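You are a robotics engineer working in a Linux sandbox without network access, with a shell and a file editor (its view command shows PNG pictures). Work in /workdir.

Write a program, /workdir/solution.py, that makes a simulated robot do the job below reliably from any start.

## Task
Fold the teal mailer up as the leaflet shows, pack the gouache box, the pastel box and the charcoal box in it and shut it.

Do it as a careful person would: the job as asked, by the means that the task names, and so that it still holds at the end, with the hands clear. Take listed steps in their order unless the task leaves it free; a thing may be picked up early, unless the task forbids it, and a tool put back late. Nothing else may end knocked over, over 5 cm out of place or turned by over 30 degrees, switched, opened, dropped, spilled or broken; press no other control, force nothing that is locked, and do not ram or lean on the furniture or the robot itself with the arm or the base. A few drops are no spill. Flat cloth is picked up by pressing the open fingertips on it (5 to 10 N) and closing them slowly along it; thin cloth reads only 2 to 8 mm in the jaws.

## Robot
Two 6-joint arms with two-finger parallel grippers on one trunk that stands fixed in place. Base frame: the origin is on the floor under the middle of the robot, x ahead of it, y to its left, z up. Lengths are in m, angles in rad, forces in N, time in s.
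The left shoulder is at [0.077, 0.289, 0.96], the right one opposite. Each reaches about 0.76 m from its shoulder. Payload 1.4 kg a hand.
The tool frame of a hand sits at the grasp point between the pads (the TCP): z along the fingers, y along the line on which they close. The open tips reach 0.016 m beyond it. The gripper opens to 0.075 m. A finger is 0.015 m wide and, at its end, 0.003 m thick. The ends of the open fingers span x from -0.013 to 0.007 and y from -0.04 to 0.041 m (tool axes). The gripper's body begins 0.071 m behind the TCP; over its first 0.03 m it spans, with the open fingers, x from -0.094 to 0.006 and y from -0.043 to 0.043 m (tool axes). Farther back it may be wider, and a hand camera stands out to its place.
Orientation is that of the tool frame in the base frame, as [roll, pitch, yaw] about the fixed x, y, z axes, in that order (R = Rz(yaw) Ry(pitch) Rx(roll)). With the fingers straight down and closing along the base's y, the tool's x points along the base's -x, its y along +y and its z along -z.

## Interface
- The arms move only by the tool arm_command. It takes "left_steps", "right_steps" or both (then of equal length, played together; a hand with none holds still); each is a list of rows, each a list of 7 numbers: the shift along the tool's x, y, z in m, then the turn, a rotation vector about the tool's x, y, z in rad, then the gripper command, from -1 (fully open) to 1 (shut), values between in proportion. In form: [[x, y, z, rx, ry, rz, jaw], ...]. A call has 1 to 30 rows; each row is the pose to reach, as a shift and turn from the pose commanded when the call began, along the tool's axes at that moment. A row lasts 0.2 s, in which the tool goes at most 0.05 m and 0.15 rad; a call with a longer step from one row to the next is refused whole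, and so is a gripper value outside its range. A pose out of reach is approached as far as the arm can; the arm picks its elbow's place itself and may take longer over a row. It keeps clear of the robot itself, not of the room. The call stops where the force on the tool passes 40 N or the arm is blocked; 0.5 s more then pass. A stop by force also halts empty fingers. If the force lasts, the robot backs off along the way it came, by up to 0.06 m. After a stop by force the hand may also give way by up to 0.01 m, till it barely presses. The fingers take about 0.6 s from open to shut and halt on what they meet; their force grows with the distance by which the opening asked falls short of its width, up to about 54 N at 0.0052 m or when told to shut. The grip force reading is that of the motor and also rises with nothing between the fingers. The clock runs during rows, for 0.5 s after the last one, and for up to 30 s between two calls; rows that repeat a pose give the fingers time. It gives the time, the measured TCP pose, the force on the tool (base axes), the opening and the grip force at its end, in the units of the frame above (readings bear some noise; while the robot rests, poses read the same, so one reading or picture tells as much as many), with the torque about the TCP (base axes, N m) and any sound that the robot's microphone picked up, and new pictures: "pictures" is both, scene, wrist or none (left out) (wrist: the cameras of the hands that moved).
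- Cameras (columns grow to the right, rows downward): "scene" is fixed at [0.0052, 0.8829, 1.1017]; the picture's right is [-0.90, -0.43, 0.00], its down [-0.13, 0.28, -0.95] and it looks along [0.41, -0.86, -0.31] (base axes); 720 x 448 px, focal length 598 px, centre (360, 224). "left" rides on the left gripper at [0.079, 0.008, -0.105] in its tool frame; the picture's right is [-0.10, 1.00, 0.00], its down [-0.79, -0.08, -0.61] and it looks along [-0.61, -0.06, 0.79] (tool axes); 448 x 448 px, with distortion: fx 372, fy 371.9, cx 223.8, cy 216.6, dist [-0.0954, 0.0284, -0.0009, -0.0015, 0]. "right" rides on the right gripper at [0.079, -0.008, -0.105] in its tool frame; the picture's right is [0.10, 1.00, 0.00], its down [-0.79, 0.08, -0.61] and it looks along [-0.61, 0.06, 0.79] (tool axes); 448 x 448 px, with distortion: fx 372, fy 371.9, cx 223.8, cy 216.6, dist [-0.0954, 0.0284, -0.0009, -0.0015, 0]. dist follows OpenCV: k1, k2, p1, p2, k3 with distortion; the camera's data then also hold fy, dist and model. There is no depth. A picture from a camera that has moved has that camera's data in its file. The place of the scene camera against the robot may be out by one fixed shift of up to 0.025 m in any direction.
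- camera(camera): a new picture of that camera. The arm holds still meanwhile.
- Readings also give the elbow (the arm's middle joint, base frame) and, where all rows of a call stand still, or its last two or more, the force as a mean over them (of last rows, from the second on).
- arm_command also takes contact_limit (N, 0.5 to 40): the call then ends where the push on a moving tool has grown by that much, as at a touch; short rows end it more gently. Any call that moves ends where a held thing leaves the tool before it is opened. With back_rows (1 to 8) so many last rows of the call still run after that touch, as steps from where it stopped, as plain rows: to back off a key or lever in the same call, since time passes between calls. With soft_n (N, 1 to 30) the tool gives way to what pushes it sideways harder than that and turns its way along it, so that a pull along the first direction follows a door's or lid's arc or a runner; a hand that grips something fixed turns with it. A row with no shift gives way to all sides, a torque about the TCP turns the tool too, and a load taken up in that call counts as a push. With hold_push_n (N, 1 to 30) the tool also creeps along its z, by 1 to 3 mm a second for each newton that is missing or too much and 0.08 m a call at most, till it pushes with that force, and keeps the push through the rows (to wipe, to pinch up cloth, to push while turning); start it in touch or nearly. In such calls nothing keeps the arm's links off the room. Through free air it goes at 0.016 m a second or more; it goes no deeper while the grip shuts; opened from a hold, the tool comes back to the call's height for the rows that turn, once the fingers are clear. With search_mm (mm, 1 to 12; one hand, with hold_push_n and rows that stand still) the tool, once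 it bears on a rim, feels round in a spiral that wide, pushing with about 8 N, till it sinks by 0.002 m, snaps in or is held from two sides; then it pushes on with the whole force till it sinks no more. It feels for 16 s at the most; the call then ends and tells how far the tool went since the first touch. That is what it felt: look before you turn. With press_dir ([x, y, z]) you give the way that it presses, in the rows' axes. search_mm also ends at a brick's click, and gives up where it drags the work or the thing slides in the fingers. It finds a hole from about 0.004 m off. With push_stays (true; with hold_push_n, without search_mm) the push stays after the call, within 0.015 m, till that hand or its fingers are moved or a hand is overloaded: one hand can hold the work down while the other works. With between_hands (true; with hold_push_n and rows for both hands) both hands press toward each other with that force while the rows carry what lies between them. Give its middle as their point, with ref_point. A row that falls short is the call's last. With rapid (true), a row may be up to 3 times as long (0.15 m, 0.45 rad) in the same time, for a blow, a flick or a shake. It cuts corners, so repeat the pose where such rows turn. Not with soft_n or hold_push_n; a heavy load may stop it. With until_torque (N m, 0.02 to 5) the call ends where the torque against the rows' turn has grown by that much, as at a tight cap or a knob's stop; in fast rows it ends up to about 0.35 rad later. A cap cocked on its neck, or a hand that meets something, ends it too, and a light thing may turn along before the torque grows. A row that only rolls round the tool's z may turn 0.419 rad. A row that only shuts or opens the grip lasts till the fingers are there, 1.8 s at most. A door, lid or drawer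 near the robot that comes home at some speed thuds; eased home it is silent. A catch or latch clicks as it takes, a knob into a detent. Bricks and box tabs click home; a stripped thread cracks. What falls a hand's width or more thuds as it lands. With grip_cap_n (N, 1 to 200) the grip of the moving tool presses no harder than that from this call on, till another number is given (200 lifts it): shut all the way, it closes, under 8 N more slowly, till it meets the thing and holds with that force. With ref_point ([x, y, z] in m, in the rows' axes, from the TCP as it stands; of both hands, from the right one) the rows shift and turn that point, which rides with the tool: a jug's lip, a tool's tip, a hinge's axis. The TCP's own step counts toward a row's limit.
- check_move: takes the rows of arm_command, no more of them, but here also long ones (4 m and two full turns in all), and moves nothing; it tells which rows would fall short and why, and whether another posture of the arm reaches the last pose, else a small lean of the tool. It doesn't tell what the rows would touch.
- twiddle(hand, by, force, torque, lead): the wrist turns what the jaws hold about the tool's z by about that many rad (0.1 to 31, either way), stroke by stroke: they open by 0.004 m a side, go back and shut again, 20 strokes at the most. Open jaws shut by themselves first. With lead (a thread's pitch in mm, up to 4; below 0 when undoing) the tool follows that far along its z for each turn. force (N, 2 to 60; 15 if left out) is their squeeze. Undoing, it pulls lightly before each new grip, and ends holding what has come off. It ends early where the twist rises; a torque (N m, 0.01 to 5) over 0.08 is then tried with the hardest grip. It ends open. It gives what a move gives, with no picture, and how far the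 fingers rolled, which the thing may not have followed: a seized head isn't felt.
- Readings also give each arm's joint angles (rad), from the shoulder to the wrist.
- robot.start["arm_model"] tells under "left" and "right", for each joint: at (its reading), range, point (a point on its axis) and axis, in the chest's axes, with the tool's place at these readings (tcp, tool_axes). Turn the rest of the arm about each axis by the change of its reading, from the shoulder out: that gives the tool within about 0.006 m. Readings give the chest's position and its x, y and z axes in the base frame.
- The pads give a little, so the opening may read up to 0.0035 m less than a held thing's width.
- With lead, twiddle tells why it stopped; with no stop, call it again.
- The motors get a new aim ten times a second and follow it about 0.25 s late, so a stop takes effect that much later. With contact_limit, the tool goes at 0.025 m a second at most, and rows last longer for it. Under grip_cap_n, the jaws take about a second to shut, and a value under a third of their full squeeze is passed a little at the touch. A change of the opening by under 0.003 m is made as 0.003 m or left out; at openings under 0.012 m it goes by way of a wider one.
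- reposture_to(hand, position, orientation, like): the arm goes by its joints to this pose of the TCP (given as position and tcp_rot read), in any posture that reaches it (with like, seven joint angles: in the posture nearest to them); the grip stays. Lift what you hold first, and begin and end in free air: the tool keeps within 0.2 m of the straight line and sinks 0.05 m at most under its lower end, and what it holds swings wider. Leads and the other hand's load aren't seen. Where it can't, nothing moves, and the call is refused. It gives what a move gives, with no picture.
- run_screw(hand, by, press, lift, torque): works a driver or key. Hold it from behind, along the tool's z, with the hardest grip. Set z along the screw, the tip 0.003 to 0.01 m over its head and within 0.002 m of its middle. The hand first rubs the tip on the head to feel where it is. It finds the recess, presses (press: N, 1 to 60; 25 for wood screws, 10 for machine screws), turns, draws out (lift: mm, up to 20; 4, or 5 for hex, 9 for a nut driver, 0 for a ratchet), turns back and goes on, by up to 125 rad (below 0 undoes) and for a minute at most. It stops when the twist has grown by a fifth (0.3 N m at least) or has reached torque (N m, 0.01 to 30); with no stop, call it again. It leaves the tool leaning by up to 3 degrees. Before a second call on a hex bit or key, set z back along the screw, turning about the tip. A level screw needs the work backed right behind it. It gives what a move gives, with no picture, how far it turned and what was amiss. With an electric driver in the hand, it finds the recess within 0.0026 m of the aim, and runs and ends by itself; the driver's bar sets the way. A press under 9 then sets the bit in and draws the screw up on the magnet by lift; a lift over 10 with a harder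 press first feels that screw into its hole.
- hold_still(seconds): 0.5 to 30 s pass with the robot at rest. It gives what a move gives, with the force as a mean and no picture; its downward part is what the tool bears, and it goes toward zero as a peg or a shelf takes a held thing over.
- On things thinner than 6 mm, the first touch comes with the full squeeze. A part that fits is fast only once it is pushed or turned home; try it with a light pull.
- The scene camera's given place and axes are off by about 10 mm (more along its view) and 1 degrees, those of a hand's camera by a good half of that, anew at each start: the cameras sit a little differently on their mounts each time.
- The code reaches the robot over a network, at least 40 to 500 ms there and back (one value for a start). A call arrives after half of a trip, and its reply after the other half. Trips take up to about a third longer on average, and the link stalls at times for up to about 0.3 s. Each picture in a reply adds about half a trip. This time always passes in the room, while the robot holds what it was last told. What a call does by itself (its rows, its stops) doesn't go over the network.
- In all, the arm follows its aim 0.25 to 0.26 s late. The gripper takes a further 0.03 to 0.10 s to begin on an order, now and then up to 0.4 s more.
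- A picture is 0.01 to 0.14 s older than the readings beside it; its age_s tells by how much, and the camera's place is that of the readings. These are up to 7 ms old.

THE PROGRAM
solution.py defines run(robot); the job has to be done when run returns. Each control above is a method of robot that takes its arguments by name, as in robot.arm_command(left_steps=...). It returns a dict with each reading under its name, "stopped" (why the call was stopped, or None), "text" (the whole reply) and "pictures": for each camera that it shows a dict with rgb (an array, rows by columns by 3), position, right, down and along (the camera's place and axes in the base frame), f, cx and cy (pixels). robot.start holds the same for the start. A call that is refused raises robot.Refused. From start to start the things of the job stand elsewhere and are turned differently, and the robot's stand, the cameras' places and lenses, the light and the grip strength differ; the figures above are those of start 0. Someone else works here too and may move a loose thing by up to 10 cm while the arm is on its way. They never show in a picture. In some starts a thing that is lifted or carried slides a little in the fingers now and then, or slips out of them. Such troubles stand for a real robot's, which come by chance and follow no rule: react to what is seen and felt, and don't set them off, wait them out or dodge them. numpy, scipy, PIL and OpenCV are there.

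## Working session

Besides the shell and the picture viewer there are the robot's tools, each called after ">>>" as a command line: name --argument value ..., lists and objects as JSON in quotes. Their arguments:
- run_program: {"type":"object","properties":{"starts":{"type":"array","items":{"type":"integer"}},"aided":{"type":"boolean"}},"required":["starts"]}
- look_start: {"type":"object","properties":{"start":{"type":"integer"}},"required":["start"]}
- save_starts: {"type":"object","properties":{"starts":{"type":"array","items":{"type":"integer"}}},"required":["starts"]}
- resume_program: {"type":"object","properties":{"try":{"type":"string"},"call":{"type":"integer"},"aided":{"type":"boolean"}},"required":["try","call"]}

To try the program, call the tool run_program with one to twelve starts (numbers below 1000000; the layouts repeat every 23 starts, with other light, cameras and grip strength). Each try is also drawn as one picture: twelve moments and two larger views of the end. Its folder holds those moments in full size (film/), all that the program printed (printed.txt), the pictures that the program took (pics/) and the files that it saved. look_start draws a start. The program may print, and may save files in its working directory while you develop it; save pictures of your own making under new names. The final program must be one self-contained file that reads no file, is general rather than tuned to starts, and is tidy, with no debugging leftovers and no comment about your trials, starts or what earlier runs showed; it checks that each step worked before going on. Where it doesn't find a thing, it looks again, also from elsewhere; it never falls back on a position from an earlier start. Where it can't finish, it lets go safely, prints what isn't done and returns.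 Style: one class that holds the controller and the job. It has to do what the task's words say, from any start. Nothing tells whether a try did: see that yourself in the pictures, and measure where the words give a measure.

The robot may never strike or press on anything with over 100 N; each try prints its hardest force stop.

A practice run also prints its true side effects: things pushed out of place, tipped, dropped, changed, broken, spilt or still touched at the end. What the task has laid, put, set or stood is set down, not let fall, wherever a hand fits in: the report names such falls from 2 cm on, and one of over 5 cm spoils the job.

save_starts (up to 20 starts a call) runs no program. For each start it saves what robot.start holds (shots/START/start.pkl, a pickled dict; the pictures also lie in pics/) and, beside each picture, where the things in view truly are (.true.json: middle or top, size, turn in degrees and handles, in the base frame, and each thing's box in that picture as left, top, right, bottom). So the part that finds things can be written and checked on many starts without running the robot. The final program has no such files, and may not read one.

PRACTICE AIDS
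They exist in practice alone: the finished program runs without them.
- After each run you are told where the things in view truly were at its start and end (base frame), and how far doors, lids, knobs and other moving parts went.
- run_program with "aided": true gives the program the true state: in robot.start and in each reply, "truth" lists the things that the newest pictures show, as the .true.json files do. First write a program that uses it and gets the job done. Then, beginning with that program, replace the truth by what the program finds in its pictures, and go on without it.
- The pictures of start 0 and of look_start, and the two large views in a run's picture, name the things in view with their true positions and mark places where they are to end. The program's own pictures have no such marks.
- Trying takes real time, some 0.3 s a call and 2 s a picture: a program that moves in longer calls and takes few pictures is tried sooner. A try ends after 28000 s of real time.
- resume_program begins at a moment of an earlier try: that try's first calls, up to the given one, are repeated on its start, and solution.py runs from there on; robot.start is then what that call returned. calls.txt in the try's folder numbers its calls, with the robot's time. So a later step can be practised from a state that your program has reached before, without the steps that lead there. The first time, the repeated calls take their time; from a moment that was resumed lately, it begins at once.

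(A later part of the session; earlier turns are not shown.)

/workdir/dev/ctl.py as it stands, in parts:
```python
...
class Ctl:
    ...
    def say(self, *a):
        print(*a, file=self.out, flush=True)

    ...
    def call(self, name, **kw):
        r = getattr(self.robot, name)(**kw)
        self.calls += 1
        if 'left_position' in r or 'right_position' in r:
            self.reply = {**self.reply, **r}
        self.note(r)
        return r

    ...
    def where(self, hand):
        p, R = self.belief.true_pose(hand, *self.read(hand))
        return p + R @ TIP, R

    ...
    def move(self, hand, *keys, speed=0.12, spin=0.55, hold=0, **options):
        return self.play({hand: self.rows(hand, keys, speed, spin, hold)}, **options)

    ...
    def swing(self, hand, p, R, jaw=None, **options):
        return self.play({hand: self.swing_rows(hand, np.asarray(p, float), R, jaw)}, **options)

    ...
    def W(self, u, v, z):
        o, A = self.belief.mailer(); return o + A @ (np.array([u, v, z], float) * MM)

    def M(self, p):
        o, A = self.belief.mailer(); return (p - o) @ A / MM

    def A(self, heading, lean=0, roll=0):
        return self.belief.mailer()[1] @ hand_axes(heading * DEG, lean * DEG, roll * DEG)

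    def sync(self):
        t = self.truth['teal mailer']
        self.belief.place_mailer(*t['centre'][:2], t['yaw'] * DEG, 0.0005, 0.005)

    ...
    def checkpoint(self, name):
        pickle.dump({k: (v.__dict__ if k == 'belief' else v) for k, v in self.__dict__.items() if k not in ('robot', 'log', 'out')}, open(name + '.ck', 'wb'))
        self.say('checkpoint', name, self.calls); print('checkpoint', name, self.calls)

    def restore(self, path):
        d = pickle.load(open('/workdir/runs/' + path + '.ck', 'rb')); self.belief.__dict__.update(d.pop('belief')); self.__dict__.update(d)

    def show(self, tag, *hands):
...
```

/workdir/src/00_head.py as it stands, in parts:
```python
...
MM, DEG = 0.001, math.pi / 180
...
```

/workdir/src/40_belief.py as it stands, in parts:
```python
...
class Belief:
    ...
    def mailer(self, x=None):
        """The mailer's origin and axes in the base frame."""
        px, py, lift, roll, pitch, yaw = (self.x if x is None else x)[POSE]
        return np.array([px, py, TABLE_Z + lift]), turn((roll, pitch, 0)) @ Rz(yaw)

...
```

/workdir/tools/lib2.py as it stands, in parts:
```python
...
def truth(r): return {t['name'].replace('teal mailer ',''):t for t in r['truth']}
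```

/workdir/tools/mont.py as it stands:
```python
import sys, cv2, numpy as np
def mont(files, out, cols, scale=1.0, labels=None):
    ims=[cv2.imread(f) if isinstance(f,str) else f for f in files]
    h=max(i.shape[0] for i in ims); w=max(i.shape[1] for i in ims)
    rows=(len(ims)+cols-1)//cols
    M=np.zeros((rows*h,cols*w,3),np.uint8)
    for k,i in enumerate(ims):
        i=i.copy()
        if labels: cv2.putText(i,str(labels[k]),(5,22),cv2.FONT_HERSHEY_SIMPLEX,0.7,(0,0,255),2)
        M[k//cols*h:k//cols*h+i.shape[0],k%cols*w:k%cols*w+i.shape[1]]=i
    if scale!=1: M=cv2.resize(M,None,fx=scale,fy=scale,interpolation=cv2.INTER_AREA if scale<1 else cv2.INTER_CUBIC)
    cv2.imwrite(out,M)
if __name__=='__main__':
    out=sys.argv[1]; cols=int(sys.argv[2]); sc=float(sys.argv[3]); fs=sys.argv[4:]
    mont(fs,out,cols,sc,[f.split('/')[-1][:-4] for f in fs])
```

View /workdir/start0/pics/000_scene.png

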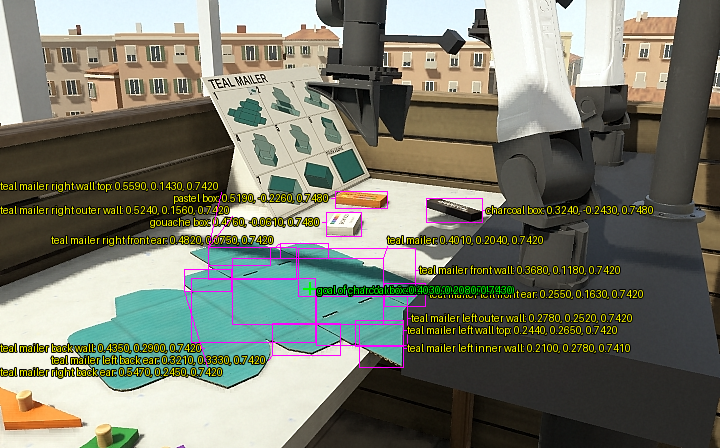

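```bash
cd /workdir && ls runs/009_start1 runs/009_start1/* | head -60; cat runs/009_start1/log.txt; cat runs/008_start1/log.txt; cat shots/1/pics/000_left.true.json | head -120
```

```text
runs/009_start1/a.ck
runs/009_start1/calls.txt
runs/009_start1/film.png
runs/009_start1/log.pkl
runs/009_start1/log.txt
runs/009_start1/printed.txt
runs/009_start1/solution.py

runs/009_start1:
a.ck
calls.txt
film
film.png
log.pkl
log.txt
pics
printed.txt
solution.py

runs/009_start1/film:
00_56s.png
01_61s.png
02_61s.png
03_63s.png
04_69s.png
05_74s.png
06_74s.png
07_79s.png
08_91s.png
09_100s.png
10_100s.png
11_100s.png

runs/009_start1/pics:
042_scene.json
042_scene.png
054_right.json
054_right.png
055_left.json
055_left.png
060_right.json
060_right.png
061_left.json
061_left.png
STOP 30 stopped in row 5 (left hand): the force on the tool passed its limit at 40 N (the readings are from after the stop); the commanded pose is now the measured one []
hold #30 t63 l aim[-40.1   1.7   4.4] is[-40.1   1.7   4.4] F[ 0. -0.  0.] w75.0 | box[-0.  0.  1.] -0 tilt0 
down #33 t69 r aim[  40. -140.   -3.] is[  39.2 -140.6    0.6] F[ 1. -0.  4.] w0.0 | box[-0.  0.  1.] -0 tilt0 
in #34 t71 r aim[  40. -112.   -3.] is[  41.6 -137.6   -0.1] F[ 2. -7.  8.] w0.0 | box[-0.  0.  1.] -0 tilt0 
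a5 #35 t72 r aim[  40.  -110.8    6. ] is[  40.1 -115.3    6.1] F[0. 0. 1.] w0.0 | box[0. 2. 2.] 1 tilt0 
a12 #36 t73 r aim[  40.  -109.9   12.3] is[  40.1 -114.3    8.4] F[-3.  3. -4.] w0.0 | box[0. 2. 2.] 1 tilt0 
a20 #37 t74 r aim[  40.  -107.9   19.3] is[  40.1 -111.1   16. ] F[ 0. -1. -0.] w0.0 | box[0. 2. 2.] 1 tilt0 
a28 #38 t75 r aim[  40.  -104.9   25.9] is[  40.  -107.9   21.9] F[-0. -1. -2.] w0.0 | box[0. 2. 2.] 1 tilt0 
a36 #39 t76 r aim[  40.  -101.1   32.1] is[  39.8 -103.9   27.8] F[-0. -0. -2.] w0.0 | box[0. 2. 2.] 1 tilt0 
push #42 t78 r aim[ 40. -95.  30.] is[ 40.4 -96.5  28.3] F[-1.  2.  2.] w0.0 | box[0. 2. 2.] 1 tilt0 
push #43 t79 r aim[ 40. -85.  30.] is[ 39.2 -86.2  30.1] F[ 2. -2.  1.] w0.0 | box[0. 2. 2.] 1 tilt0 
push #44 t80 r aim[ 40. -75.  30.] is[ 39.  -76.6  30.4] F[ 0. -1.  0.] w0.0 | box[0. 2. 2.] 1 tilt0 
off #47 t82 r aim[  40. -135.   25.] is[  40.8 -136.1   22.8] F[-3.  2. -1.] w0.0 | box[0. 2. 1.] 1 tilt0 
wait #48 t91 | box[0. 2. 1.] 1 tilt0 
wait #49 t100 | box[0. 2. 1.] 1 tilt0 
checkpoint a 49
hold #31 t65 r aim[-20.  -0. -22.] is[-23.8   2.5   2. ] F[ 3. -3.  8.] w75.0 | box[-2.  1.  1.] -0 tilt0 
closed10 #33 t68 l aim[-255.   -0.   -4.] is[-255.3    1.7    0.5] F[-1.  0.  4.] w0.0 | box[-2.  1.  1.] -0 tilt0 
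in #34 t70 l aim[-224.   -0.   -4.] is[-241.7    3.2    0.2] F[-3. -2.  5.] w0.0 | box[-2.  1.  1.] -0 tilt0 
z6 #35 t71 l aim[-223.9   -0.     6. ] is[-238.7    2.7    2.7] F[-4.  2. -3.] w0.0 | box[-2.  1.  1.] -0 tilt0 
z12 #36 t72 l aim[-223.5   -0.    12. ] is[-238.7    2.6    8.2] F[-3.  2. -2.] w0.0 | box[-2.  1.  1.] -0 tilt0 liw=1 low=2 lwt=1
z20 #37 t73 l aim[-222.6   -0.    20. ] is[-237.8    2.6   16.2] F[-4.  1. -2.] w0.0 | box[-2.  1.  1.] -0 tilt0 liw=2 low=4 lwt=2
z30 #38 t75 l aim[-220.7   -0.    30. ] is[-235.8    2.3   27. ] F[-4. -0. -1.] w0.0 | box[-2.  1.  1.] -0 tilt0 liw=5 low=6 lwt=5
off #39 t76 l aim[-262.   -0.   25.] is[-263.5    1.5   26.8] F[-1.  2. -1.] w0.0 | box[-2.  1.  1.] -0 tilt0 
open40 #42 t80 l aim[-226.3   -0.    20.1] is[-227.3    1.2   25.8] F[-1.  0.  3.] w74.7 | box[-2.  1.  1.] -0 tilt0 
in #43 t82 l aim[-193.3   -0.    20.1] is[-208.     5.9   25. ] F[-6.  1.  5.] w75.0 | box[-2.  1.  1.] -0 tilt0 
z6 #44 t84 l aim[-193.1   -0.    30.1] is[-207.6    5.1   25.8] F[-6.  3.  0.] w75.0 | box[-2.  1.  1.] -0 tilt0 
z12 #45 t85 l aim[-192.8   -0.    36.1] is[-207.7    5.    30.4] F[-5.  3. -0.] w75.0 | box[-2.  1.  1.] -0 tilt0 low=2
z20 #46 t86 l aim[-191.8   -0.    44.1] is[-206.6    4.6   37.5] F[-6.  2. -2.] w75.0 | box[-2.  1.  1.] -0 tilt0 liw=2 low=3 lwt=2
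z30 #47 t87 l aim[-190.    -0.    54.1] is[-193.9    0.8   49.8] F[-1.  2. -1.] w75.0 | box[-2.  1.  1.] -0 tilt0 
off #48 t88 l aim[-233.3   -0.    49.1] is[-234.4   -0.9   49.3] F[ 3. -5. -0.] w75.0 | box[-2.  1.  1.] -0 tilt0 
open62 #51 t93 l aim[-237.4   -0.    29.1] is[-238.    -0.3   35.1] F[-0. -0.  2.] w75.0 | box[-2.  1.  1.] -0 tilt0 
in #52 t95 l aim[-204.4   -0.    29.1] is[-219.3    5.9   35. ] F[-7.  1.  4.] w75.0 | box[-2.  1.  1.] -0 tilt0 
z6 #53 t96 l aim[-204.3   -0.    39.1] is[-219.1    5.5   35.3] F[-5.  1.  1.] w75.0 | box[-2.  1.  1.] -0 tilt0 
z12 #54 t97 l aim[-203.9   -0.    45.1] is[-218.7    4.2   37.2] F[-6.  2. -2.] w75.0 | box[-2.  1.  1.] -0 tilt0 
z20 #55 t99 l aim[-202.9   -0.    53.1] is[-218.2    4.2   44.8] F[-4. -1. -2.] w75.0 | box[-2.  1.  1.] -0 tilt0 liw=2 low=2 lwt=2
z30 #56 t100 l aim[-201.1   -0.    63.1] is[-203.1   -1.1   59.5] F[-2.  4. -2.] w75.0 | box[-2.  1.  1.] -0 tilt0 liw=1 lwt=1
off #57 t101 l aim[-244.4   -0.    58.1] is[-245.9    0.4   59.4] F[ 1.  0. -2.] w75.0 | box[-2.  1.  1.] -0 tilt0 liw=1 lwt=1
lean #61 t108 l aim[-255.   -0.   -4.] is[-255.9    1.9    0.5] F[-0.  0.  4.] w0.0 | box[-2.  2.  1.] -0 tilt0 liw=1 lwt=1
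in #62 t110 l aim[-222.   -0.   -4.] is[-249.     7.5    0.4] F[-7.  0.  4.] w0.0 | box[-2.  2.  1.] -0 tilt0 liw=1 lwt=1
z6 #63 t112 l aim[-221.9   -0.     6. ] is[-238.5    1.9    3.6] F[-3.  1. -0.] w0.0 | box[-2.  2.  1.] -0 tilt0 
z12 #64 t113 l aim[-221.5   -0.    12. ] is[-225.7   -1.     9.3] F[ 0.  1. -0.] w0.0 | box[-2.  2.  1.] -0 tilt0 
z20 #65 t114 l aim[-220.6   -0.    20. ] is[-224.4   -1.    16.9] F[ 0.  1. -1.] w0.0 | box[-2.  2.  1.] -0 tilt0 
z30 #66 t115 l aim[-218.7   -0.    30. ] is[-222.9   -1.4   26.8] F[-1.  1. -1.] w0.0 | box[-2.  2.  1.] -0 tilt0 
off #67 t116 l aim[-262.   -0.   25.] is[-263.6    0.1   25.8] F[-0.  1.  0.] w0.0 | box[-2.  2.  1.] -0 tilt0 
{"time_s": 0.0, "things": [{"name": "teal mailer", "centre": [0.419, 0.068, 0.741], "size": [0.196, 0.118, 0.003], "yaw": -85.0, "tilt": 0, "foot_top_z": [0.74, 0.743], "box": [167, 138, 370, 265]}, {"name": "gouache box", "centre": [0.509, -0.245, 0.748], "size": [0.085, 0.05, 0.017], "yaw": -118.0, "tilt": 0, "foot_top_z": [0.74, 0.757], "box": [-13, 266, 64, 315]}, {"name": "teal mailer inside", "top": [0.423, 0.069, 0.743], "size": [0.152, 0.091], "yaw": -85.0}, {"name": "pastel box", "centre": [0.284, -0.202, 0.748], "size": [0.1, 0.048, 0.017], "yaw": 100.0, "tilt": 0, "foot_top_z": [0.74, 0.757], "box": [-17, 71, 32, 142]}, {"name": "charcoal box", "centre": [0.386, -0.265, 0.748], "size": [0.125, 0.032, 0.016], "yaw": -82.0, "tilt": 0, "foot_top_z": [0.74, 0.756], "box": [-18, 187, 21, 227]}, {"name": "teal mailer front wall", "centre": [0.328, 0.06, 0.741], "moves": "turns", "axis": [-0.09, 1.0, 0.0], "pivot": [0.361, 0.063, 0.741], "now": 0.0, "shut_open": [90.0, 0.0], "box": [147, 67, 368, 177]}, {"name": "teal mailer right inner wall", "centre": [0.439, -0.136, 0.741], "handles":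 [[0.441, -0.161, 0.741]], "moves": "turns", "axis": [-1.0, -0.09, 0.0], "pivot": [0.436, -0.103, 0.741], "now": 0.0, "shut_open": [90.0, 0.0], "box": [42, 192, 135, 272]}, {"name": "teal mailer right front ear", "centre": [0.34, -0.061, 0.741], "handles": [[0.346, -0.081, 0.741]], "moves": "turns", "axis": [-1.0, -0.09, 0.0], "pivot": [0.335, -0.035, 0.741], "now": -0.0, "shut_open": [90.0, 0.0], "box": [98, 114, 169, 184]}, {"name": "teal mailer right wall top", "centre": [0.435, -0.1, 0.741], "moves": "turns", "axis": [-1.0, -0.09, 0.0], "pivot": [0.435, -0.096, 0.741], "now": 0.0, "shut_open": [90.0, 0.0], "box": [97, 191, 140, 272]}, {"name": "teal mailer left front ear", "centre": [0.317, 0.18, 0.741], "handles": [[0.319, 0.201, 0.741]], "moves": "turns", "axis": [1.0, 0.09, 0.0], "pivot": [0.318, 0.154, 0.741], "now": -0.0, "shut_open": [90.0, 0.0], "box": [363, 66, 430, 139]}, {"name": "teal mailer right outer wall", "centre": [0.432, -0.063, 0.741], "moves": "turns", "axis": [-1.0, -0.09, 0.0], "pivot": [0.429, -0.03, 0.741], "now": -0.0, "shut_open": [90.0, 0.0], "box": [102, 176, 196, 274]}, {"name": "teal mailer left outer wall", "centre": [0.407, 0.2, 0.741], "moves": "turns", "axis": [1.0, 0.09, 0.0], "pivot": [0.41, 0.166, 0.741], "now": -0.0, "shut_open": [90.0, 0.0], "box": [366, 125, 441, 236]}, {"name": "teal mailer right back ear", "centre": [0.522, -0.044, 0.741], "handles": [[0.52, -0.065, 0.741]], "moves": "turns", "axis": [-1.0, -0.09, 0.0], "pivot": [0.521, -0.017, 0.741], "now": 0.0, "shut_open": [90.0, 0.0], "box": [155, 265, 211, 304]}, {"name": "teal mailer left wall top", "centre": [0.404, 0.236, 0.741], "moves": "turns", "axis": [1.0, 0.09, 0.0], "pivot": [0.404, 0.233, 0.741], "now": 0.0, "shut_open": [90.0, 0.0], "box": [426, 128, 447, 225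]}, {"name": "teal mailer back wall", "centre": [0.512, 0.077, 0.741], "moves": "turns", "axis": [0.09, -1.0, 0.0], "pivot": [0.478, 0.074, 0.741], "now": -0.0, "shut_open": [90.0, 0.0], "box": [199, 241, 346, 302]}, {"name": "leaflet", "centre": [0.694, -0.328, 0.873], "size": [0.42, 0.193, 0.265], "yaw": -90.0, "tilt": 0, "foot_top_z": [0.74, 1.005], "box": [-16, 325, 169, 457]}]}
```

```bash
cd /workdir && cat > dev/e6.py <<'E'
def arc(r, a): return (-59 - r * math.cos(a * DEG), 1.5 + r * math.sin(a * DEG))
def exp(c):
    c.restore('006_start1/cal')
    c.swing('left', c.W(-15, 15, 60), c.A(0, 35), jaw=-1)
    c.move('left', c.W(-15, 15, 12))
    c.move('left', c.W(-15, 15, -16), speed=0.03, hold=1); c.show('hold', 'left')
    h = 'right'; A = c.A(180, 25, -10)
    c.swing(h, c.W(30, -133, 50), A, jaw=1)
    c.move(h, c.W(30, -133, 8))
    c.move(h, c.W(30, -133, -2), speed=0.02, hold=1); c.show('down', h)
    for v, z in ((-122, 0), (-116, 1.5), (-115, 4)):
        c.move(h, c.W(30, v, z), speed=0.02); c.show('in', h)
    for a in (8, 14, 22, 30, 40, 50):
        c.move(h, c.W(30, *arc(56, a)), speed=0.04); c.show(f'a{a}', h)
    c.call('camera', camera='right'); c.call('camera', camera='left')
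    c.checkpoint('a')
    for a in (60, 75, 90):
        c.move(h, c.W(30, *arc(52, a)), speed=0.04); c.show(f'a{a}', h)
    c.call('camera', camera='right'); c.call('camera', camera='left')
    c.move(h, c.W(30, -135, 45), pictures='wrist'); c.show('off', h)
    for k in range(2):
        c.call('hold_still', seconds=8); c.call('camera', camera='left'); c.show('wait')
    c.checkpoint('b')
E
./mk dev/e6.py
```

```text
(no output)
```

>>> resume_program --try "006_start1" --call 27 --aided true

```text
start 1: the program ran to its end; ended at 106 s after 28 calls; force stops 0; side effects: gift box is still touched; picture: runs/010_start1/film.png
truly, at the start (base frame, m): teal mailer middle [0.419, 0.068, 0.741], turned -85.0 degrees; gouache box middle [0.509, -0.245, 0.748], turned -118.0 degrees; teal mailer inside top [0.423, 0.069, 0.743], turned -85.0 degrees; pastel box middle [0.284, -0.202, 0.748], turned 100.0 degrees; charcoal box middle [0.386, -0.265, 0.748], turned -82.0 degrees; teal mailer front wall middle [0.328, 0.06, 0.741], turned to 0.0 degrees (shut 90.0, open 0.0); teal mailer right inner wall middle [0.439, -0.136, 0.741], turned to 0.0 degrees (shut 90.0, open 0.0); teal mailer right front ear middle [0.34, -0.061, 0.741], turned to -0.0 degrees (shut 90.0, open 0.0); teal mailer right wall top middle [0.435, -0.1, 0.741], turned to 0.0 degrees (shut 90.0, open 0.0); teal mailer left front ear middle [0.317, 0.18, 0.741], turned to -0.0 degrees (shut 90.0, open 0.0); teal mailer right outer wall middle [0.432, -0.063, 0.741], turned to -0.0 degrees (shut 90.0, open 0.0); teal mailer left outer wall middle [0.407, 0.2, 0.741], turned to -0.0 degrees (shut 90.0, open 0.0); teal mailer right back ear middle [0.522, -0.044,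 0.741], turned to 0.0 degrees (shut 90.0, open 0.0); teal mailer left wall top middle [0.404, 0.236, 0.741], turned to 0.0 degrees (shut 90.0, open 0.0); teal mailer back wall middle [0.512, 0.077, 0.741], turned to -0.0 degrees (shut 90.0, open 0.0); leaflet middle [0.694, -0.328, 0.873], turned -90.0 degrees
truly, at the end (base frame, m): teal mailer middle [0.421, 0.067, 0.741], turned -84.0 degrees; gouache box middle [0.509, -0.245, 0.748], turned -118.0 degrees; teal mailer inside top [0.425, 0.067, 0.743], turned -84.0 degrees; pastel box middle [0.284, -0.202, 0.748], turned 100.0 degrees; charcoal box middle [0.386, -0.265, 0.748], turned -82.0 degrees; teal mailer back wall middle [0.513, 0.076, 0.741], turned to 0.0 degrees (shut 90.0, open 0.0); teal mailer front wall middle [0.329, 0.058, 0.742], turned to 0.1 degrees (shut 90.0, open 0.0); teal mailer left outer wall middle [0.408, 0.198, 0.741], turned to 0.0 degrees (shut 90.0, open 0.0); teal mailer right front ear middle [0.342, -0.063, 0.742], turned to -0.0 degrees (shut 90.0, open 0.0); teal mailer left back ear middle [0.5, 0.196, 0.742], turned to 0.0 degrees (shut 90.0, open 0.0); teal mailer left front ear middle [0.318, 0.179, 0.742], turned to -0.0 degrees (shut 90.0, open 0.0); teal mailer left wall top middle [0.404, 0.235, 0.742], turned to -0.0 degrees (shut 90.0, open 0.0); teal mailer right outer wall middle [0.433, -0.065, 0.741], turned to 0.0 degrees (shut 90.0, open 0.0); teal mailer right back ear middle [0.523, -0.045, 0.742], turned to 0.0 degrees (shut 90.0, open 0.0); teal mailer lid middle [0.603, 0.084, 0.741], turned to -0.0 degrees (shut 90.0, open 0.0); teal mailer left inner wall middle [0.401, 0.271, 0.742], turned to -0.0 degrees (shut 90.0, open 0.0)
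truly, parts that move: teal mailer front wall turns from 90 (shut) to 0 (open) degrees: 0 at the start, 0 to 0.1 on the way, 0.1 at the end; teal mailer right inner wall turns from 90 (shut) to 0 (open) degrees: 0 at the start, 0 to 0 on the way, 0 at the end; teal mailer right front ear turns from 90 (shut) to 0 (open) degrees: -0 at the start, -0 to -0 on the way, -0 at the end; teal mailer right wall top turns from 90 (shut) to 0 (open) degrees: 0 at the start, 0 to 0 on the way, -0 at the end; teal mailer left front ear turns from 90 (shut) to 0 (open) degrees: -0 at the start, -0 to -0 on the way, -0 at the end; teal mailer right outer wall turns from 90 (shut) to 0 (open) degrees: -0 at the start, -0 to -0 on the way, 0 at the end; teal mailer left outer wall turns from 90 (shut) to 0 (open) degrees: -0 at the start, -0 to -0 on the way, 0 at the end; teal mailer right back ear turns from 90 (shut) to 0 (open) degrees: 0 at the start, 0 to 0 on the way, 0 at the end
checkpoint a 45
checkpoint b 55
```

```bash
cd /workdir && cat $(ls -d runs/* | tail -1)/log.txt
```

```text
hold #30 t64 l aim[-15.  15. -16.] is[-13.9  16.8   2.6] F[-3. -3. 11.] w75.0 | box[0. 1. 1.] -0 tilt0 
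down #34 t70 r aim[  30. -133.   -2.] is[  29.3 -131.9    0.3] F[ 1. -0.  3.] w0.0 | box[0. 1. 1.] -0 tilt0 
in #35 t72 r aim[  30. -122.   -0.] is[  30.4 -127.6    0.5] F[ 2. -2.  1.] w0.0 | box[0. 1. 1.] -0 tilt0 
in #36 t73 r aim[  30.  -116.     1.5] is[  32.  -126.2    0.3] F[ 2. -4.  2.] w0.0 | box[1. 1. 1.] -0 tilt0 
in #37 t74 r aim[  30. -115.    4.] is[  32.  -125.7    1.5] F[ 0. -3.  1.] w0.0 | box[1. 1. 1.] -0 tilt0 
a8 #38 t75 r aim[  30.  -114.5    9.3] is[  33.2 -125.5    1.7] F[ 0. -2. -2.] w0.0 | box[1. 1. 1.] -0 tilt0 
a14 #39 t76 r aim[  30.  -113.3   15. ] is[  29.2 -118.    11.6] F[-0. -0. -2.] w0.0 | box[1. 1. 1.] -0 tilt0 
a22 #40 t77 r aim[  30.  -110.9   22.5] is[  29.9 -112.8   19.9] F[-1. -1. -1.] w0.0 | box[1. 1. 1.] 1 tilt0 
a30 #41 t78 r aim[  30.  -107.5   29.5] is[  30.  -109.7   26. ] F[-0.  0. -1.] w0.0 | box[1. 1. 1.] 1 tilt0 
a40 #42 t79 r aim[  30.  -101.9   37.5] is[  30.8 -103.    34.5] F[ 1. -1. -1.] w0.0 | box[1. 1. 1.] 1 tilt0 
a50 #43 t80 r aim[ 30.  -95.   44.4] is[ 30.4 -96.4  41.3] F[-1. -1. -1.] w0.0 | box[1. 1. 1.] 1 tilt0 
checkpoint a 45
a60 #46 t82 r aim[ 30.  -85.   46.5] is[ 29.  -84.8  47.9] F[ 1. -2.  0.] w0.0 | box[1. 1. 1.] 1 tilt0 
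a75 #47 t83 r aim[ 30.  -72.5  51.7] is[ 29.6 -72.5  52.4] F[ 5. -6.  1.] w0.0 | box[1. 1. 1.] 1 tilt0 
a90 #48 t84 r aim[ 30.  -59.   53.5] is[ 29.2 -60.   55.3] F[ 2. -2.  0.] w0.0 | box[1. 1. 1.] 1 tilt0 
off #51 t87 r aim[  30. -135.   45.] is[  31.  -134.8   43.4] F[-4.  5. -3.] w0.0 | box[1. 2. 1.] 1 tilt0 
wait #53 t96 | box[1. 2. 1.] 1 tilt0 
wait #55 t105 | box[1. 2. 1.] 1 tilt0 
checkpoint b 55
```

```bash
cd /workdir && ls runs/010_start1/pics runs/010_start1/film; python3 tools/mont.py view/a.png 2 1 $(ls runs/010_start1/pics/*.png | head -4)
```

```text
runs/010_start1/film:
00_56s.png
01_62s.png
02_62s.png
03_67s.png
04_72s.png
05_78s.png
06_78s.png
07_83s.png
08_96s.png
09_105s.png
10_105s.png
11_106s.png

runs/010_start1/pics:
059_right.json
059_right.png
060_left.json
060_left.png
065_right.json
065_right.png
066_left.json
066_left.png
067_right.json
067_right.png
070_left.json
070_left.png
073_left.json
073_left.png
```

View /workdir/view/a.png

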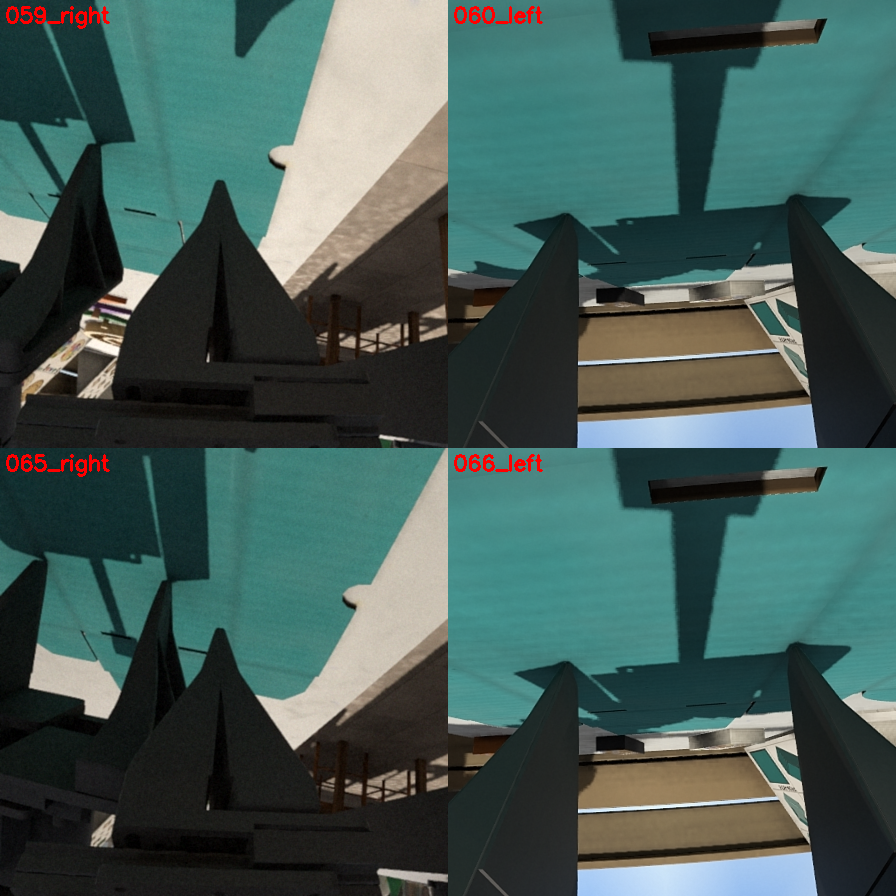

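View /workdir/runs/010_start1/film.png

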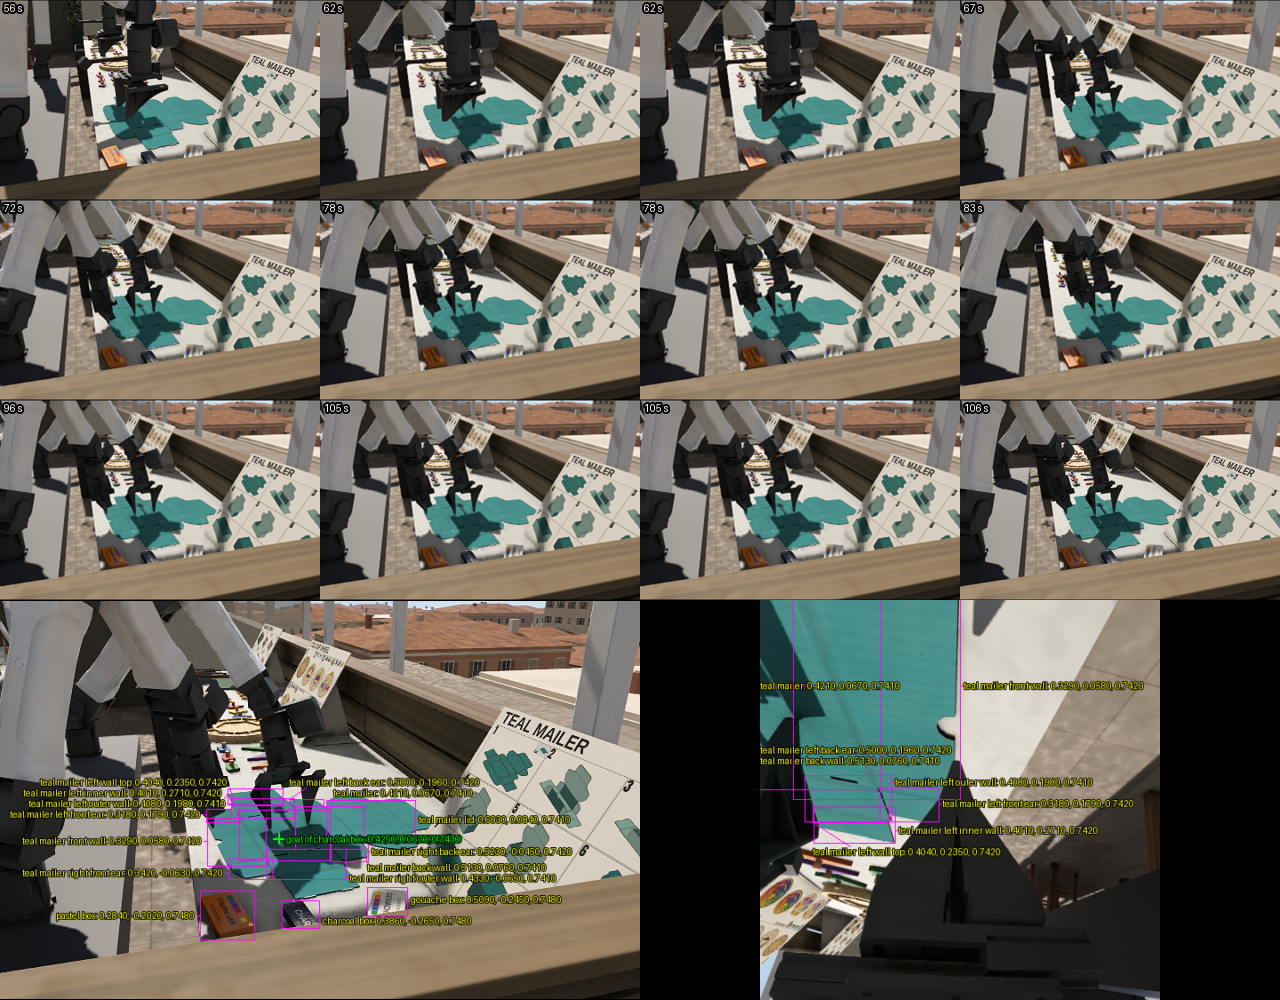

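```bash
cd /workdir && cat > tools/lg.py <<'E'
import pickle,sys,numpy as np
np.set_printoptions(precision=3,suppress=True,linewidth=200)
L=pickle.load(open(sys.argv[1]+'/log.pkl','rb'))
a,b=int(sys.argv[2]),int(sys.argv[3])
for n,r,x in L:
    if a<=n<=b:
        print(n,{''.join(w[0] for w in t['name'].split()[2:]):t['now'] for t in r.get('truth',[]) if 'now' in t}, r.get('sound'), [k for k in r if k.endswith('sound') or 'heard' in k])
if len(sys.argv)>4: print([r['text'] for n,r,x in L if n==b][0])
E
python3 tools/lg.py runs/008_start1 33 39; python3 tools/lg.py runs/010_start1 34 38 t
```

```text
33 {'liw': -0.0, 'lwt': -0.0, 'bw': -0.0, 'fw': 0.0, 'low': 0.0, 'lbe': 0.0, 'lfe': 0.0, 'row': 0.0, 'rbe': 0.0, 'rfe': 0.0} None []
34 {'liw': -0.0, 'lwt': -0.0, 'bw': -0.0, 'fw': 0.0, 'low': 0.0, 'lbe': 0.0, 'lfe': 0.0, 'row': 0.0, 'rbe': 0.0, 'rfe': 0.0} None []
35 {'liw': -0.0, 'lwt': 0.0, 'bw': -0.0, 'fw': 0.0, 'low': 0.3, 'lbe': 0.0, 'lfe': 0.0, 'row': 0.0, 'rbe': -0.0, 'rfe': 0.0} None []
36 {'liw': 0.8, 'lwt': 0.9, 'bw': -0.0, 'fw': 0.0, 'low': 1.8, 'lbe': 0.0, 'lfe': 0.0, 'row': 0.0, 'rbe': -0.0, 'rfe': 0.0} None []
37 {'liw': 2.0, 'lwt': 2.3, 'bw': -0.0, 'fw': 0.0, 'low': 3.9, 'lbe': 0.0, 'lfe': 0.0, 'row': 0.0, 'rbe': -0.0, 'rfe': 0.0} None []
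38 {'liw': 4.9, 'lwt': 5.3, 'bw': -0.0, 'fw': 0.0, 'low': 5.7, 'lbe': 0.0, 'lfe': 0.0, 'row': 0.0, 'rbe': -0.0, 'rfe': 0.0} None []
39 {'liw': 0.4, 'bw': -0.0, 'fw': 0.0, 'lwt': 0.3, 'low': 0.0, 'lbe': 0.0, 'lfe': 0.0, 'row': 0.0, 'rbe': -0.0, 'rfe': 0.0} None []
34 {'fw': 0.0, 'bw': 0.0, 'rfe': 0.0, 'low': 0.0, 'lbe': 0.0, 'lfe': 0.0, 'lwt': -0.0, 'row': 0.0, 'rbe': 0.0, 'l': -0.0, 'liw': -0.0} None []
35 {'fw': 0.0, 'bw': 0.0, 'rfe': 0.0, 'low': 0.0, 'lbe': 0.0, 'lfe': 0.0, 'lwt': -0.0, 'row': 0.0, 'rbe': 0.0, 'l': -0.0, 'liw': -0.0} None []
36 {'fw': 0.0, 'bw': 0.0, 'rfe': 0.0, 'low': 0.0, 'lbe': 0.0, 'lfe': 0.0, 'lwt': -0.0, 'row': 0.0, 'rbe': 0.0, 'l': -0.0, 'liw': -0.0} None []
37 {'fw': 0.1, 'bw': 0.0, 'rfe': 0.0, 'low': 0.0, 'lbe': 0.0, 'lfe': 0.0, 'lwt': -0.0, 'row': 0.0, 'rbe': 0.0, 'l': -0.0, 'liw': -0.0} None []
38 {'fw': 0.1, 'bw': 0.0, 'rfe': 0.0, 'low': 0.0, 'lbe': 0.0, 'lfe': 0.0, 'lwt': -0.0, 'row': 0.0, 'rbe': 0.0, 'l': -0.0, 'liw': -0.0} None []
time: 74.9
left_position: [0.4357, 0.0829, 0.7609]
left_tcp_rot: [3.1, 0.632, 1.668]
left_ft_force: [-2.9, 3.7, 10.4]
left_wrist_torque: [0.08, 0.36, -0.07]
left_gripper_width: 0.075
left_grasp_force: 0.1
left_joint angles: [0.405, 0.681, 0.0, 1.901, 0.183, 1.051, -0.951]
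left_elbow: [0.2309, 0.2269, 1.1649]
right_position: [0.2918, 0.0367, 0.7655]
right_tcp_rot: [-2.986, 0.487, -1.483]
right_ft_force: [-1.7, -0.3, -1.6]
right_wrist_torque: [0.02, 0.03, -0.05]
right_gripper_width: 0.0
right_grasp_force: 44.1
right_joint angles: [0.956, 0.557, 0.0, 2.087, 0.017, 1.389, -0.62]
right_elbow: [0.152, -0.1701, 1.1839]
right joints allow a turn about the tool's z of: [2.793, -1.396]
chest position: [-0.0001, 0.0001, 0.9601]
chest axes: [[1.0, 0.0, 0.0002], [0.0, 1.0, 0.0], [-0.0002, 0.0, 1.0]]
```

```bash
cd /workdir && cat > dev/e7.py <<'E'
def ang(c, n): return c.truth[n]['now']
def exp(c):
    c.restore('006_start1/cal')
    c.swing('left', c.W(0, 20, 60), c.A(0, 40), jaw=-1)
    c.move('left', c.W(0, 20, 12))
    c.move('left', c.W(0, 20, -22), speed=0.03, hold=1); c.show('hold', 'left')
    h = 'right'
    for A3 in ((180, 0, -10), (180, 20, -25), (180, 0, -25), (180, 20, -40), (245, -15, -10)):
        A = c.A(*A3)
        for depth in (8, 18):
            try:
                c.sync()
                c.swing(h, c.W(35, -134, 25), A, jaw=1)
                c.move(h, c.W(35, -131, 6))
                c.move(h, c.W(35, -130, -2), c.W(35, -125.5 + depth, -1), speed=0.03, hold=1)
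                s = f'{A3} d{depth} ' + str(c.M(c.where(h)[0]).round(1))
                for z in (6, 10, 15):
                    c.move(h, c.W(35, -125.5 + depth, z), speed=0.05)
                    s += f' | {c.M(c.where(h)[0])[1:].round(1)} {ang(c, "front wall")}'
                c.say(s)
                c.move(h, c.W(35, -140, 20))
            except Exception as e: c.say(A3, str(e)[:150]); break
    c.show('end', 'left')
E
./mk dev/e7.py
```

```text
(no output)
```

>>> resume_program --try "006_start1" --call 27 --aided true

```text
start 1: the program ran to its end; ended at 151 s after 75 calls; force stops 0; side effects: gift box is still touched; picture: runs/011_start1/film.png
truly, at the start (base frame, m): teal mailer middle [0.419, 0.068, 0.741], turned -85.0 degrees; gouache box middle [0.509, -0.245, 0.748], turned -118.0 degrees; teal mailer inside top [0.423, 0.069, 0.743], turned -85.0 degrees; pastel box middle [0.284, -0.202, 0.748], turned 100.0 degrees; charcoal box middle [0.386, -0.265, 0.748], turned -82.0 degrees; teal mailer front wall middle [0.328, 0.06, 0.741], turned to 0.0 degrees (shut 90.0, open 0.0); teal mailer right inner wall middle [0.439, -0.136, 0.741], turned to 0.0 degrees (shut 90.0, open 0.0); teal mailer right front ear middle [0.34, -0.061, 0.741], turned to -0.0 degrees (shut 90.0, open 0.0); teal mailer right wall top middle [0.435, -0.1, 0.741], turned to 0.0 degrees (shut 90.0, open 0.0); teal mailer left front ear middle [0.317, 0.18, 0.741], turned to -0.0 degrees (shut 90.0, open 0.0); teal mailer right outer wall middle [0.432, -0.063, 0.741], turned to -0.0 degrees (shut 90.0, open 0.0); teal mailer left outer wall middle [0.407, 0.2, 0.741], turned to -0.0 degrees (shut 90.0, open 0.0); teal mailer right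 back ear middle [0.522, -0.044, 0.741], turned to 0.0 degrees (shut 90.0, open 0.0); teal mailer left wall top middle [0.404, 0.236, 0.741], turned to 0.0 degrees (shut 90.0, open 0.0); teal mailer back wall middle [0.512, 0.077, 0.741], turned to -0.0 degrees (shut 90.0, open 0.0); leaflet middle [0.694, -0.328, 0.873], turned -90.0 degrees
truly, at the end (base frame, m): teal mailer middle [0.435, 0.06, 0.741], turned -82.0 degrees; gouache box middle [0.509, -0.245, 0.748], turned -118.0 degrees; teal mailer inside top [0.439, 0.06, 0.743], turned -82.0 degrees; pastel box middle [0.284, -0.202, 0.748], turned 100.0 degrees; charcoal box middle [0.386, -0.265, 0.748], turned -82.0 degrees; teal mailer back wall middle [0.527, 0.073, 0.741], turned to 0.0 degrees (shut 90.0, open 0.0); teal mailer front wall middle [0.344, 0.047, 0.741], turned to 0.0 degrees (shut 90.0, open 0.0); teal mailer right front ear middle [0.361, -0.073, 0.742], turned to 0.0 degrees (shut 90.0, open 0.0); teal mailer left outer wall middle [0.417, 0.191, 0.742], turned to 0.0 degrees (shut 90.0, open 0.0); teal mailer left back ear middle [0.508, 0.193, 0.742], turned to 0.0 degrees (shut 90.0, open 0.0); teal mailer right outer wall middle [0.453, -0.071, 0.741], turned to 0.0 degrees (shut 90.0, open 0.0); teal mailer right back ear middle [0.542, -0.048, 0.742], turned to 0.0 degrees (shut 90.0, open 0.0); teal mailer lid middle [0.617, 0.085, 0.742], turned to -0.0 degrees (shut 90.0, open 0.0); teal mailer left front ear middle [0.328, 0.167, 0.742], turned to 0.0 degrees (shut 90.0, open 0.0); teal mailer left wall top middle [0.412, 0.227, 0.742], turned to -0.0 degrees (shut 90.0, open 0.0); teal mailer right wall top middle [0.458, -0.107, 0.742], turned to 0.0 degrees (shut 90.0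, open 0.0)
truly, parts that move: teal mailer front wall turns from 90 (shut) to 0 (open) degrees: 0 at the start, 0 to 1.3 on the way, 0 at the end; teal mailer right inner wall turns from 90 (shut) to 0 (open) degrees: 0 at the start, 0 to 0 on the way, 0 at the end; teal mailer right front ear turns from 90 (shut) to 0 (open) degrees: -0 at the start, -0 to -0 on the way, 0 at the end; teal mailer right wall top turns from 90 (shut) to 0 (open) degrees: 0 at the start, 0 to 0 on the way, 0 at the end; teal mailer left front ear turns from 90 (shut) to 0 (open) degrees: -0 at the start, -0 to -0 on the way, 0 at the end; teal mailer right outer wall turns from 90 (shut) to 0 (open) degrees: -0 at the start, -0 to -0 on the way, 0 at the end; teal mailer left outer wall turns from 90 (shut) to 0 (open) degrees: -0 at the start, -0 to -0 on the way, 0 at the end; teal mailer right back ear turns from 90 (shut) to 0 (open) degrees: 0 at the start, 0 to 0 on the way, 0 at the end
```

```bash
cd /workdir && cat $(ls -d runs/* | tail -1)/log.txt
```

```text
hold #31 t64 l aim[  0.  20. -22.] is[ 5.6 25.4  1.9] F[-3. -2. 12.] w75.0 | box[4. 3. 1.] -0 tilt0 
(180, 0, -10) d8 [  34.1 -126.5    0.7] | [-125.6    1.7] 0.0 | [-124.1    4.6] 0.2 | [-120.9   11.1] 0.2
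(180, 0, -10) d18 [  35.2 -126.4    0.7] | [-123.5    1.6] 0.2 | [-123.2    2.8] 0.8 | [-117.6    7.5] 1.2
(180, 20, -25) d8 [  35.4 -126.7    0.6] | [-126.7    1.1] 1.1 | [-126.5    3.4] 1.3 | [-121.3   11.5] 1.3
(180, 20, -25) d18 [  36.6 -127.     0.3] | [-125.5    1.2] 0.7 | [-124.5    1.6] 0.6 | [-120.    6.] 0.5
(180, 0, -25) d8 [  35.3 -127.6    1.2] | [-127.4    1.7] 0.3 | [-127.1    2.8] 0.3 | [-122.8   10.1] 0.3
(180, 0, -25) d18 [  34.3 -126.5    0.8] | [-126.4    1.8] 0.2 | [-125.2    1.9] 0.0 | [-117.2    6.9] 0.0
(180, 20, -40) d8 [  34.4 -126.3    0.8] | [-126.1    1.7] 0.0 | [-126.3    2. ] 0.0 | [-122.9   10.2] 0.0
(180, 20, -40) d18 [  35.5 -125.8    0.8] | [-125.6    1.5] 0.1 | [-125.5    1.8] 0.1 | [-124.6    2.2] 0.1
(245, -15, -10) d8 [  36.  -128.9    3.1] | [-121.3    5.6] 0.0 | [-120.1    6.3] 0.0 | [-119.6   10.9] 0.0
(245, -15, -10) d18 [  36.1 -125.5    2.9] | [-118.1    5.7] 0.0 | [-108.9    9. ] 0.0 | [-108.3   10.2] 0.0
end #102 t151 l aim[ -9.    6.2 -22. ] is[ 2.8 21.6  3.6] F[-3.  0.  9.] w75.0 | box[0. 1. 1.] 0 tilt0 
```

```bash
cd /workdir && cat > dev/e8.py <<'E'
def ang(c, n): return c.truth[n]['now']
def exp(c):
    c.restore('006_start1/cal')
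    c.swing('left', c.W(-15, 20, 60), c.A(0, 40), jaw=-1)
    c.move('left', c.W(-15, 20, 12))
    c.move('left', c.W(-15, 20, -22), speed=0.03, hold=1); c.show('hold', 'left')
    h = 'right'
    for A3 in ((180, 10, -5), (180, 10, -14)):
        A = c.A(*A3)
        o = A[:, 1] * 0.0375 * np.sign(A[:, 1] @ c.belief.mailer()[1][:, 1])
        for depth in (7, 16):
            try:
                c.sync()
                c.swing(h, c.W(40, -134, 25) + o, A, jaw=-1)
                c.move(h, c.W(40, -131, 6) + o)
                c.move(h, c.W(40, -130, -2) + o, c.W(40, -125.5 + depth, -1) + o, speed=0.03, hold=1)
                s = f'{A3} d{depth} ' + str(c.M(c.where(h)[0] - o).round(1))
                for z in (6, 10, 15, 22):
                    c.move(h, c.W(40, -125.5 + depth + z * z / 132, z) + o, speed=0.05)
                    s += f' | {c.M(c.where(h)[0] - o)[1:].round(1)} {ang(c, "front wall")}'
                c.move(h, c.W(40, -140, 20) + o)
                c.say(s, 'after', ang(c, "front wall"))
            except Exception as e: c.say(A3, str(e)[:150]); break
    c.show('end', 'left')
E
./mk dev/e8.py
```

```text
(no output)
```

>>> resume_program --try "006_start1" --call 27 --aided true

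```text
start 1: the program ran to its end; ended at 104 s after 37 calls; force stops 0; side effects: gift box is still touched; picture: runs/012_start1/film.png
truly, at the start (base frame, m): teal mailer middle [0.419, 0.068, 0.741], turned -85.0 degrees; gouache box middle [0.509, -0.245, 0.748], turned -118.0 degrees; teal mailer inside top [0.423, 0.069, 0.743], turned -85.0 degrees; pastel box middle [0.284, -0.202, 0.748], turned 100.0 degrees; charcoal box middle [0.386, -0.265, 0.748], turned -82.0 degrees; teal mailer front wall middle [0.328, 0.06, 0.741], turned to 0.0 degrees (shut 90.0, open 0.0); teal mailer right inner wall middle [0.439, -0.136, 0.741], turned to 0.0 degrees (shut 90.0, open 0.0); teal mailer right front ear middle [0.34, -0.061, 0.741], turned to -0.0 degrees (shut 90.0, open 0.0); teal mailer right wall top middle [0.435, -0.1, 0.741], turned to 0.0 degrees (shut 90.0, open 0.0); teal mailer left front ear middle [0.317, 0.18, 0.741], turned to -0.0 degrees (shut 90.0, open 0.0); teal mailer right outer wall middle [0.432, -0.063, 0.741], turned to -0.0 degrees (shut 90.0, open 0.0); teal mailer left outer wall middle [0.407, 0.2, 0.741], turned to -0.0 degrees (shut 90.0, open 0.0); teal mailer right back ear middle [0.522, -0.044, 0.741], turned to 0.0 degrees (shut 90.0, open 0.0); teal mailer left wall top middle [0.404, 0.236, 0.741], turned to 0.0 degrees (shut 90.0, open 0.0); teal mailer back wall middle [0.512, 0.077, 0.741], turned to -0.0 degrees (shut 90.0, open 0.0); leaflet middle [0.694, -0.328, 0.873], turned -90.0 degrees
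truly, at the end (base frame, m): teal mailer middle [0.416, 0.046, 0.741], turned -84.0 degrees; gouache box middle [0.509, -0.245, 0.748], turned -118.0 degrees; teal mailer inside top [0.42, 0.046, 0.743], turned -84.0 degrees; pastel box middle [0.284, -0.202, 0.748], turned 100.0 degrees; charcoal box middle [0.386, -0.265, 0.748], turned -82.0 degrees; teal mailer front wall middle [0.325, 0.036, 0.742], turned to 0.1 degrees (shut 90.0, open 0.0); teal mailer back wall middle [0.508, 0.055, 0.741], turned to 0.0 degrees (shut 90.0, open 0.0); teal mailer left back ear middle [0.494, 0.176, 0.742], turned to 0.0 degrees (shut 90.0, open 0.0); teal mailer left outer wall middle [0.403, 0.177, 0.742], turned to 0.0 degrees (shut 90.0, open 0.0); teal mailer left front ear middle [0.313, 0.157, 0.742], turned to 0.0 degrees (shut 90.0, open 0.0); teal mailer right front ear middle [0.338, -0.084, 0.742], turned to 0.0 degrees (shut 90.0, open 0.0); teal mailer lid middle [0.599, 0.065, 0.741], turned to -0.0 degrees (shut 90.0, open 0.0); teal mailer left wall top middle [0.399, 0.214, 0.742], turned to -0.0 degrees (shut 90.0, open 0.0); teal mailer left lid wing middle [0.588, 0.176, 0.742], turned to 0.1 degrees (shut 90.0, open 0.0); teal mailer right back ear middle [0.52, -0.065, 0.742], turned to 0.2 degrees (shut 90.0, open 0.0); teal mailer right outer wall middle [0.43, -0.086, 0.742], turned to 0.0 degrees (shut 90.0, open 0.0)
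truly, parts that move: teal mailer front wall turns from 90 (shut) to 0 (open) degrees: 0 at the start, 0 to 0.1 on the way, 0.1 at the end; teal mailer right inner wall turns from 90 (shut) to 0 (open) degrees: 0 at the start, 0 to 0 on the way, -0 at the end; teal mailer right front ear turns from 90 (shut) to 0 (open) degrees: -0 at the start, -0 to -0 on the way, 0 at the end; teal mailer right wall top turns from 90 (shut) to 0 (open) degrees: 0 at the start, 0 to 0 on the way, 0 at the end; teal mailer left front ear turns from 90 (shut) to 0 (open) degrees: -0 at the start, -0 to -0 on the way, 0 at the end; teal mailer right outer wall turns from 90 (shut) to 0 (open) degrees: -0 at the start, -0 to 0.1 on the way, 0 at the end; teal mailer left outer wall turns from 90 (shut) to 0 (open) degrees: -0 at the start, -0 to 0.1 on the way, 0 at the end; teal mailer right back ear turns from 90 (shut) to 0 (open) degrees: 0 at the start, 0 to 0.3 on the way, 0.2 at the end
```

```bash
cd /workdir && cat $(ls -d runs/* | tail -1)/log.txt
```

```text
hold #31 t64 l aim[-15.  20. -22.] is[-10.4  25.1   1.9] F[-4. -2. 12.] w75.0 | box[4. 4. 1.] -0 tilt0 
(180, 10, -5) d7 [ 64.1 -99.1  41. ] | [-99.   41.8] 0.1 | [-99.4  42.7] 0.1 | [-99.2  42.9] 0.1 | [-99.2  44.2] 0.1 after 0.1
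STOP 46 None [('right hand out of reach, approached as far as the arm can', 'row 1 (row 1: the arm would meet the other arm; short by 0.005 m and 0.0 rad)')]
STOP 47 None [('right hand out of reach, approached as far as the arm can', 'row 1 (row 1: the arm would meet the other arm; short by 0.009 m and 0.0 rad)')]
(180, 10, -5) d16 [ 68.7 -99.3  43.8] | [-99.1  44.6] 0.1 | [-99.   44.9] 0.1 | [-99.   44.7] 0.1 | [-99.   44.7] 0.1 after 0.1
(180, 10, -14) d7 [ 37.5 -85.1  19.8] | [-84.5  20.4] 0.1 | [-84.9  21.1] 0.1 | [-85.7  22. ] 0.1 | [-85.9  23.1] 0.1 after 0.1
(180, 10, -14) d16 [  -7.7 -134.    -5. ] | [-133.9   -4.3] 0.1 | [-133.8   -4.1] 0.1 | [-133.8   -3.6] 0.1 | [-132.8   -2.9] 0.1 after 0.1
end #64 t104 l aim[-36.3  24.5 -22. ] is[-27.4  54.    6. ] F[-5.  0.  9.] w74.7 | box[-0. -1.  1.] 0 tilt0 
```

```bash
cd /workdir && ls runs/012_start1/film; python3 tools/mont.py view/a.png 2 1 runs/012_start1/film/0[3-6]*.png
```

```text
00_56s.png
01_61s.png
02_68s.png
03_68s.png
04_73s.png
05_80s.png
06_86s.png
07_91s.png
08_96s.png
09_96s.png
10_102s.png
11_104s.png
```

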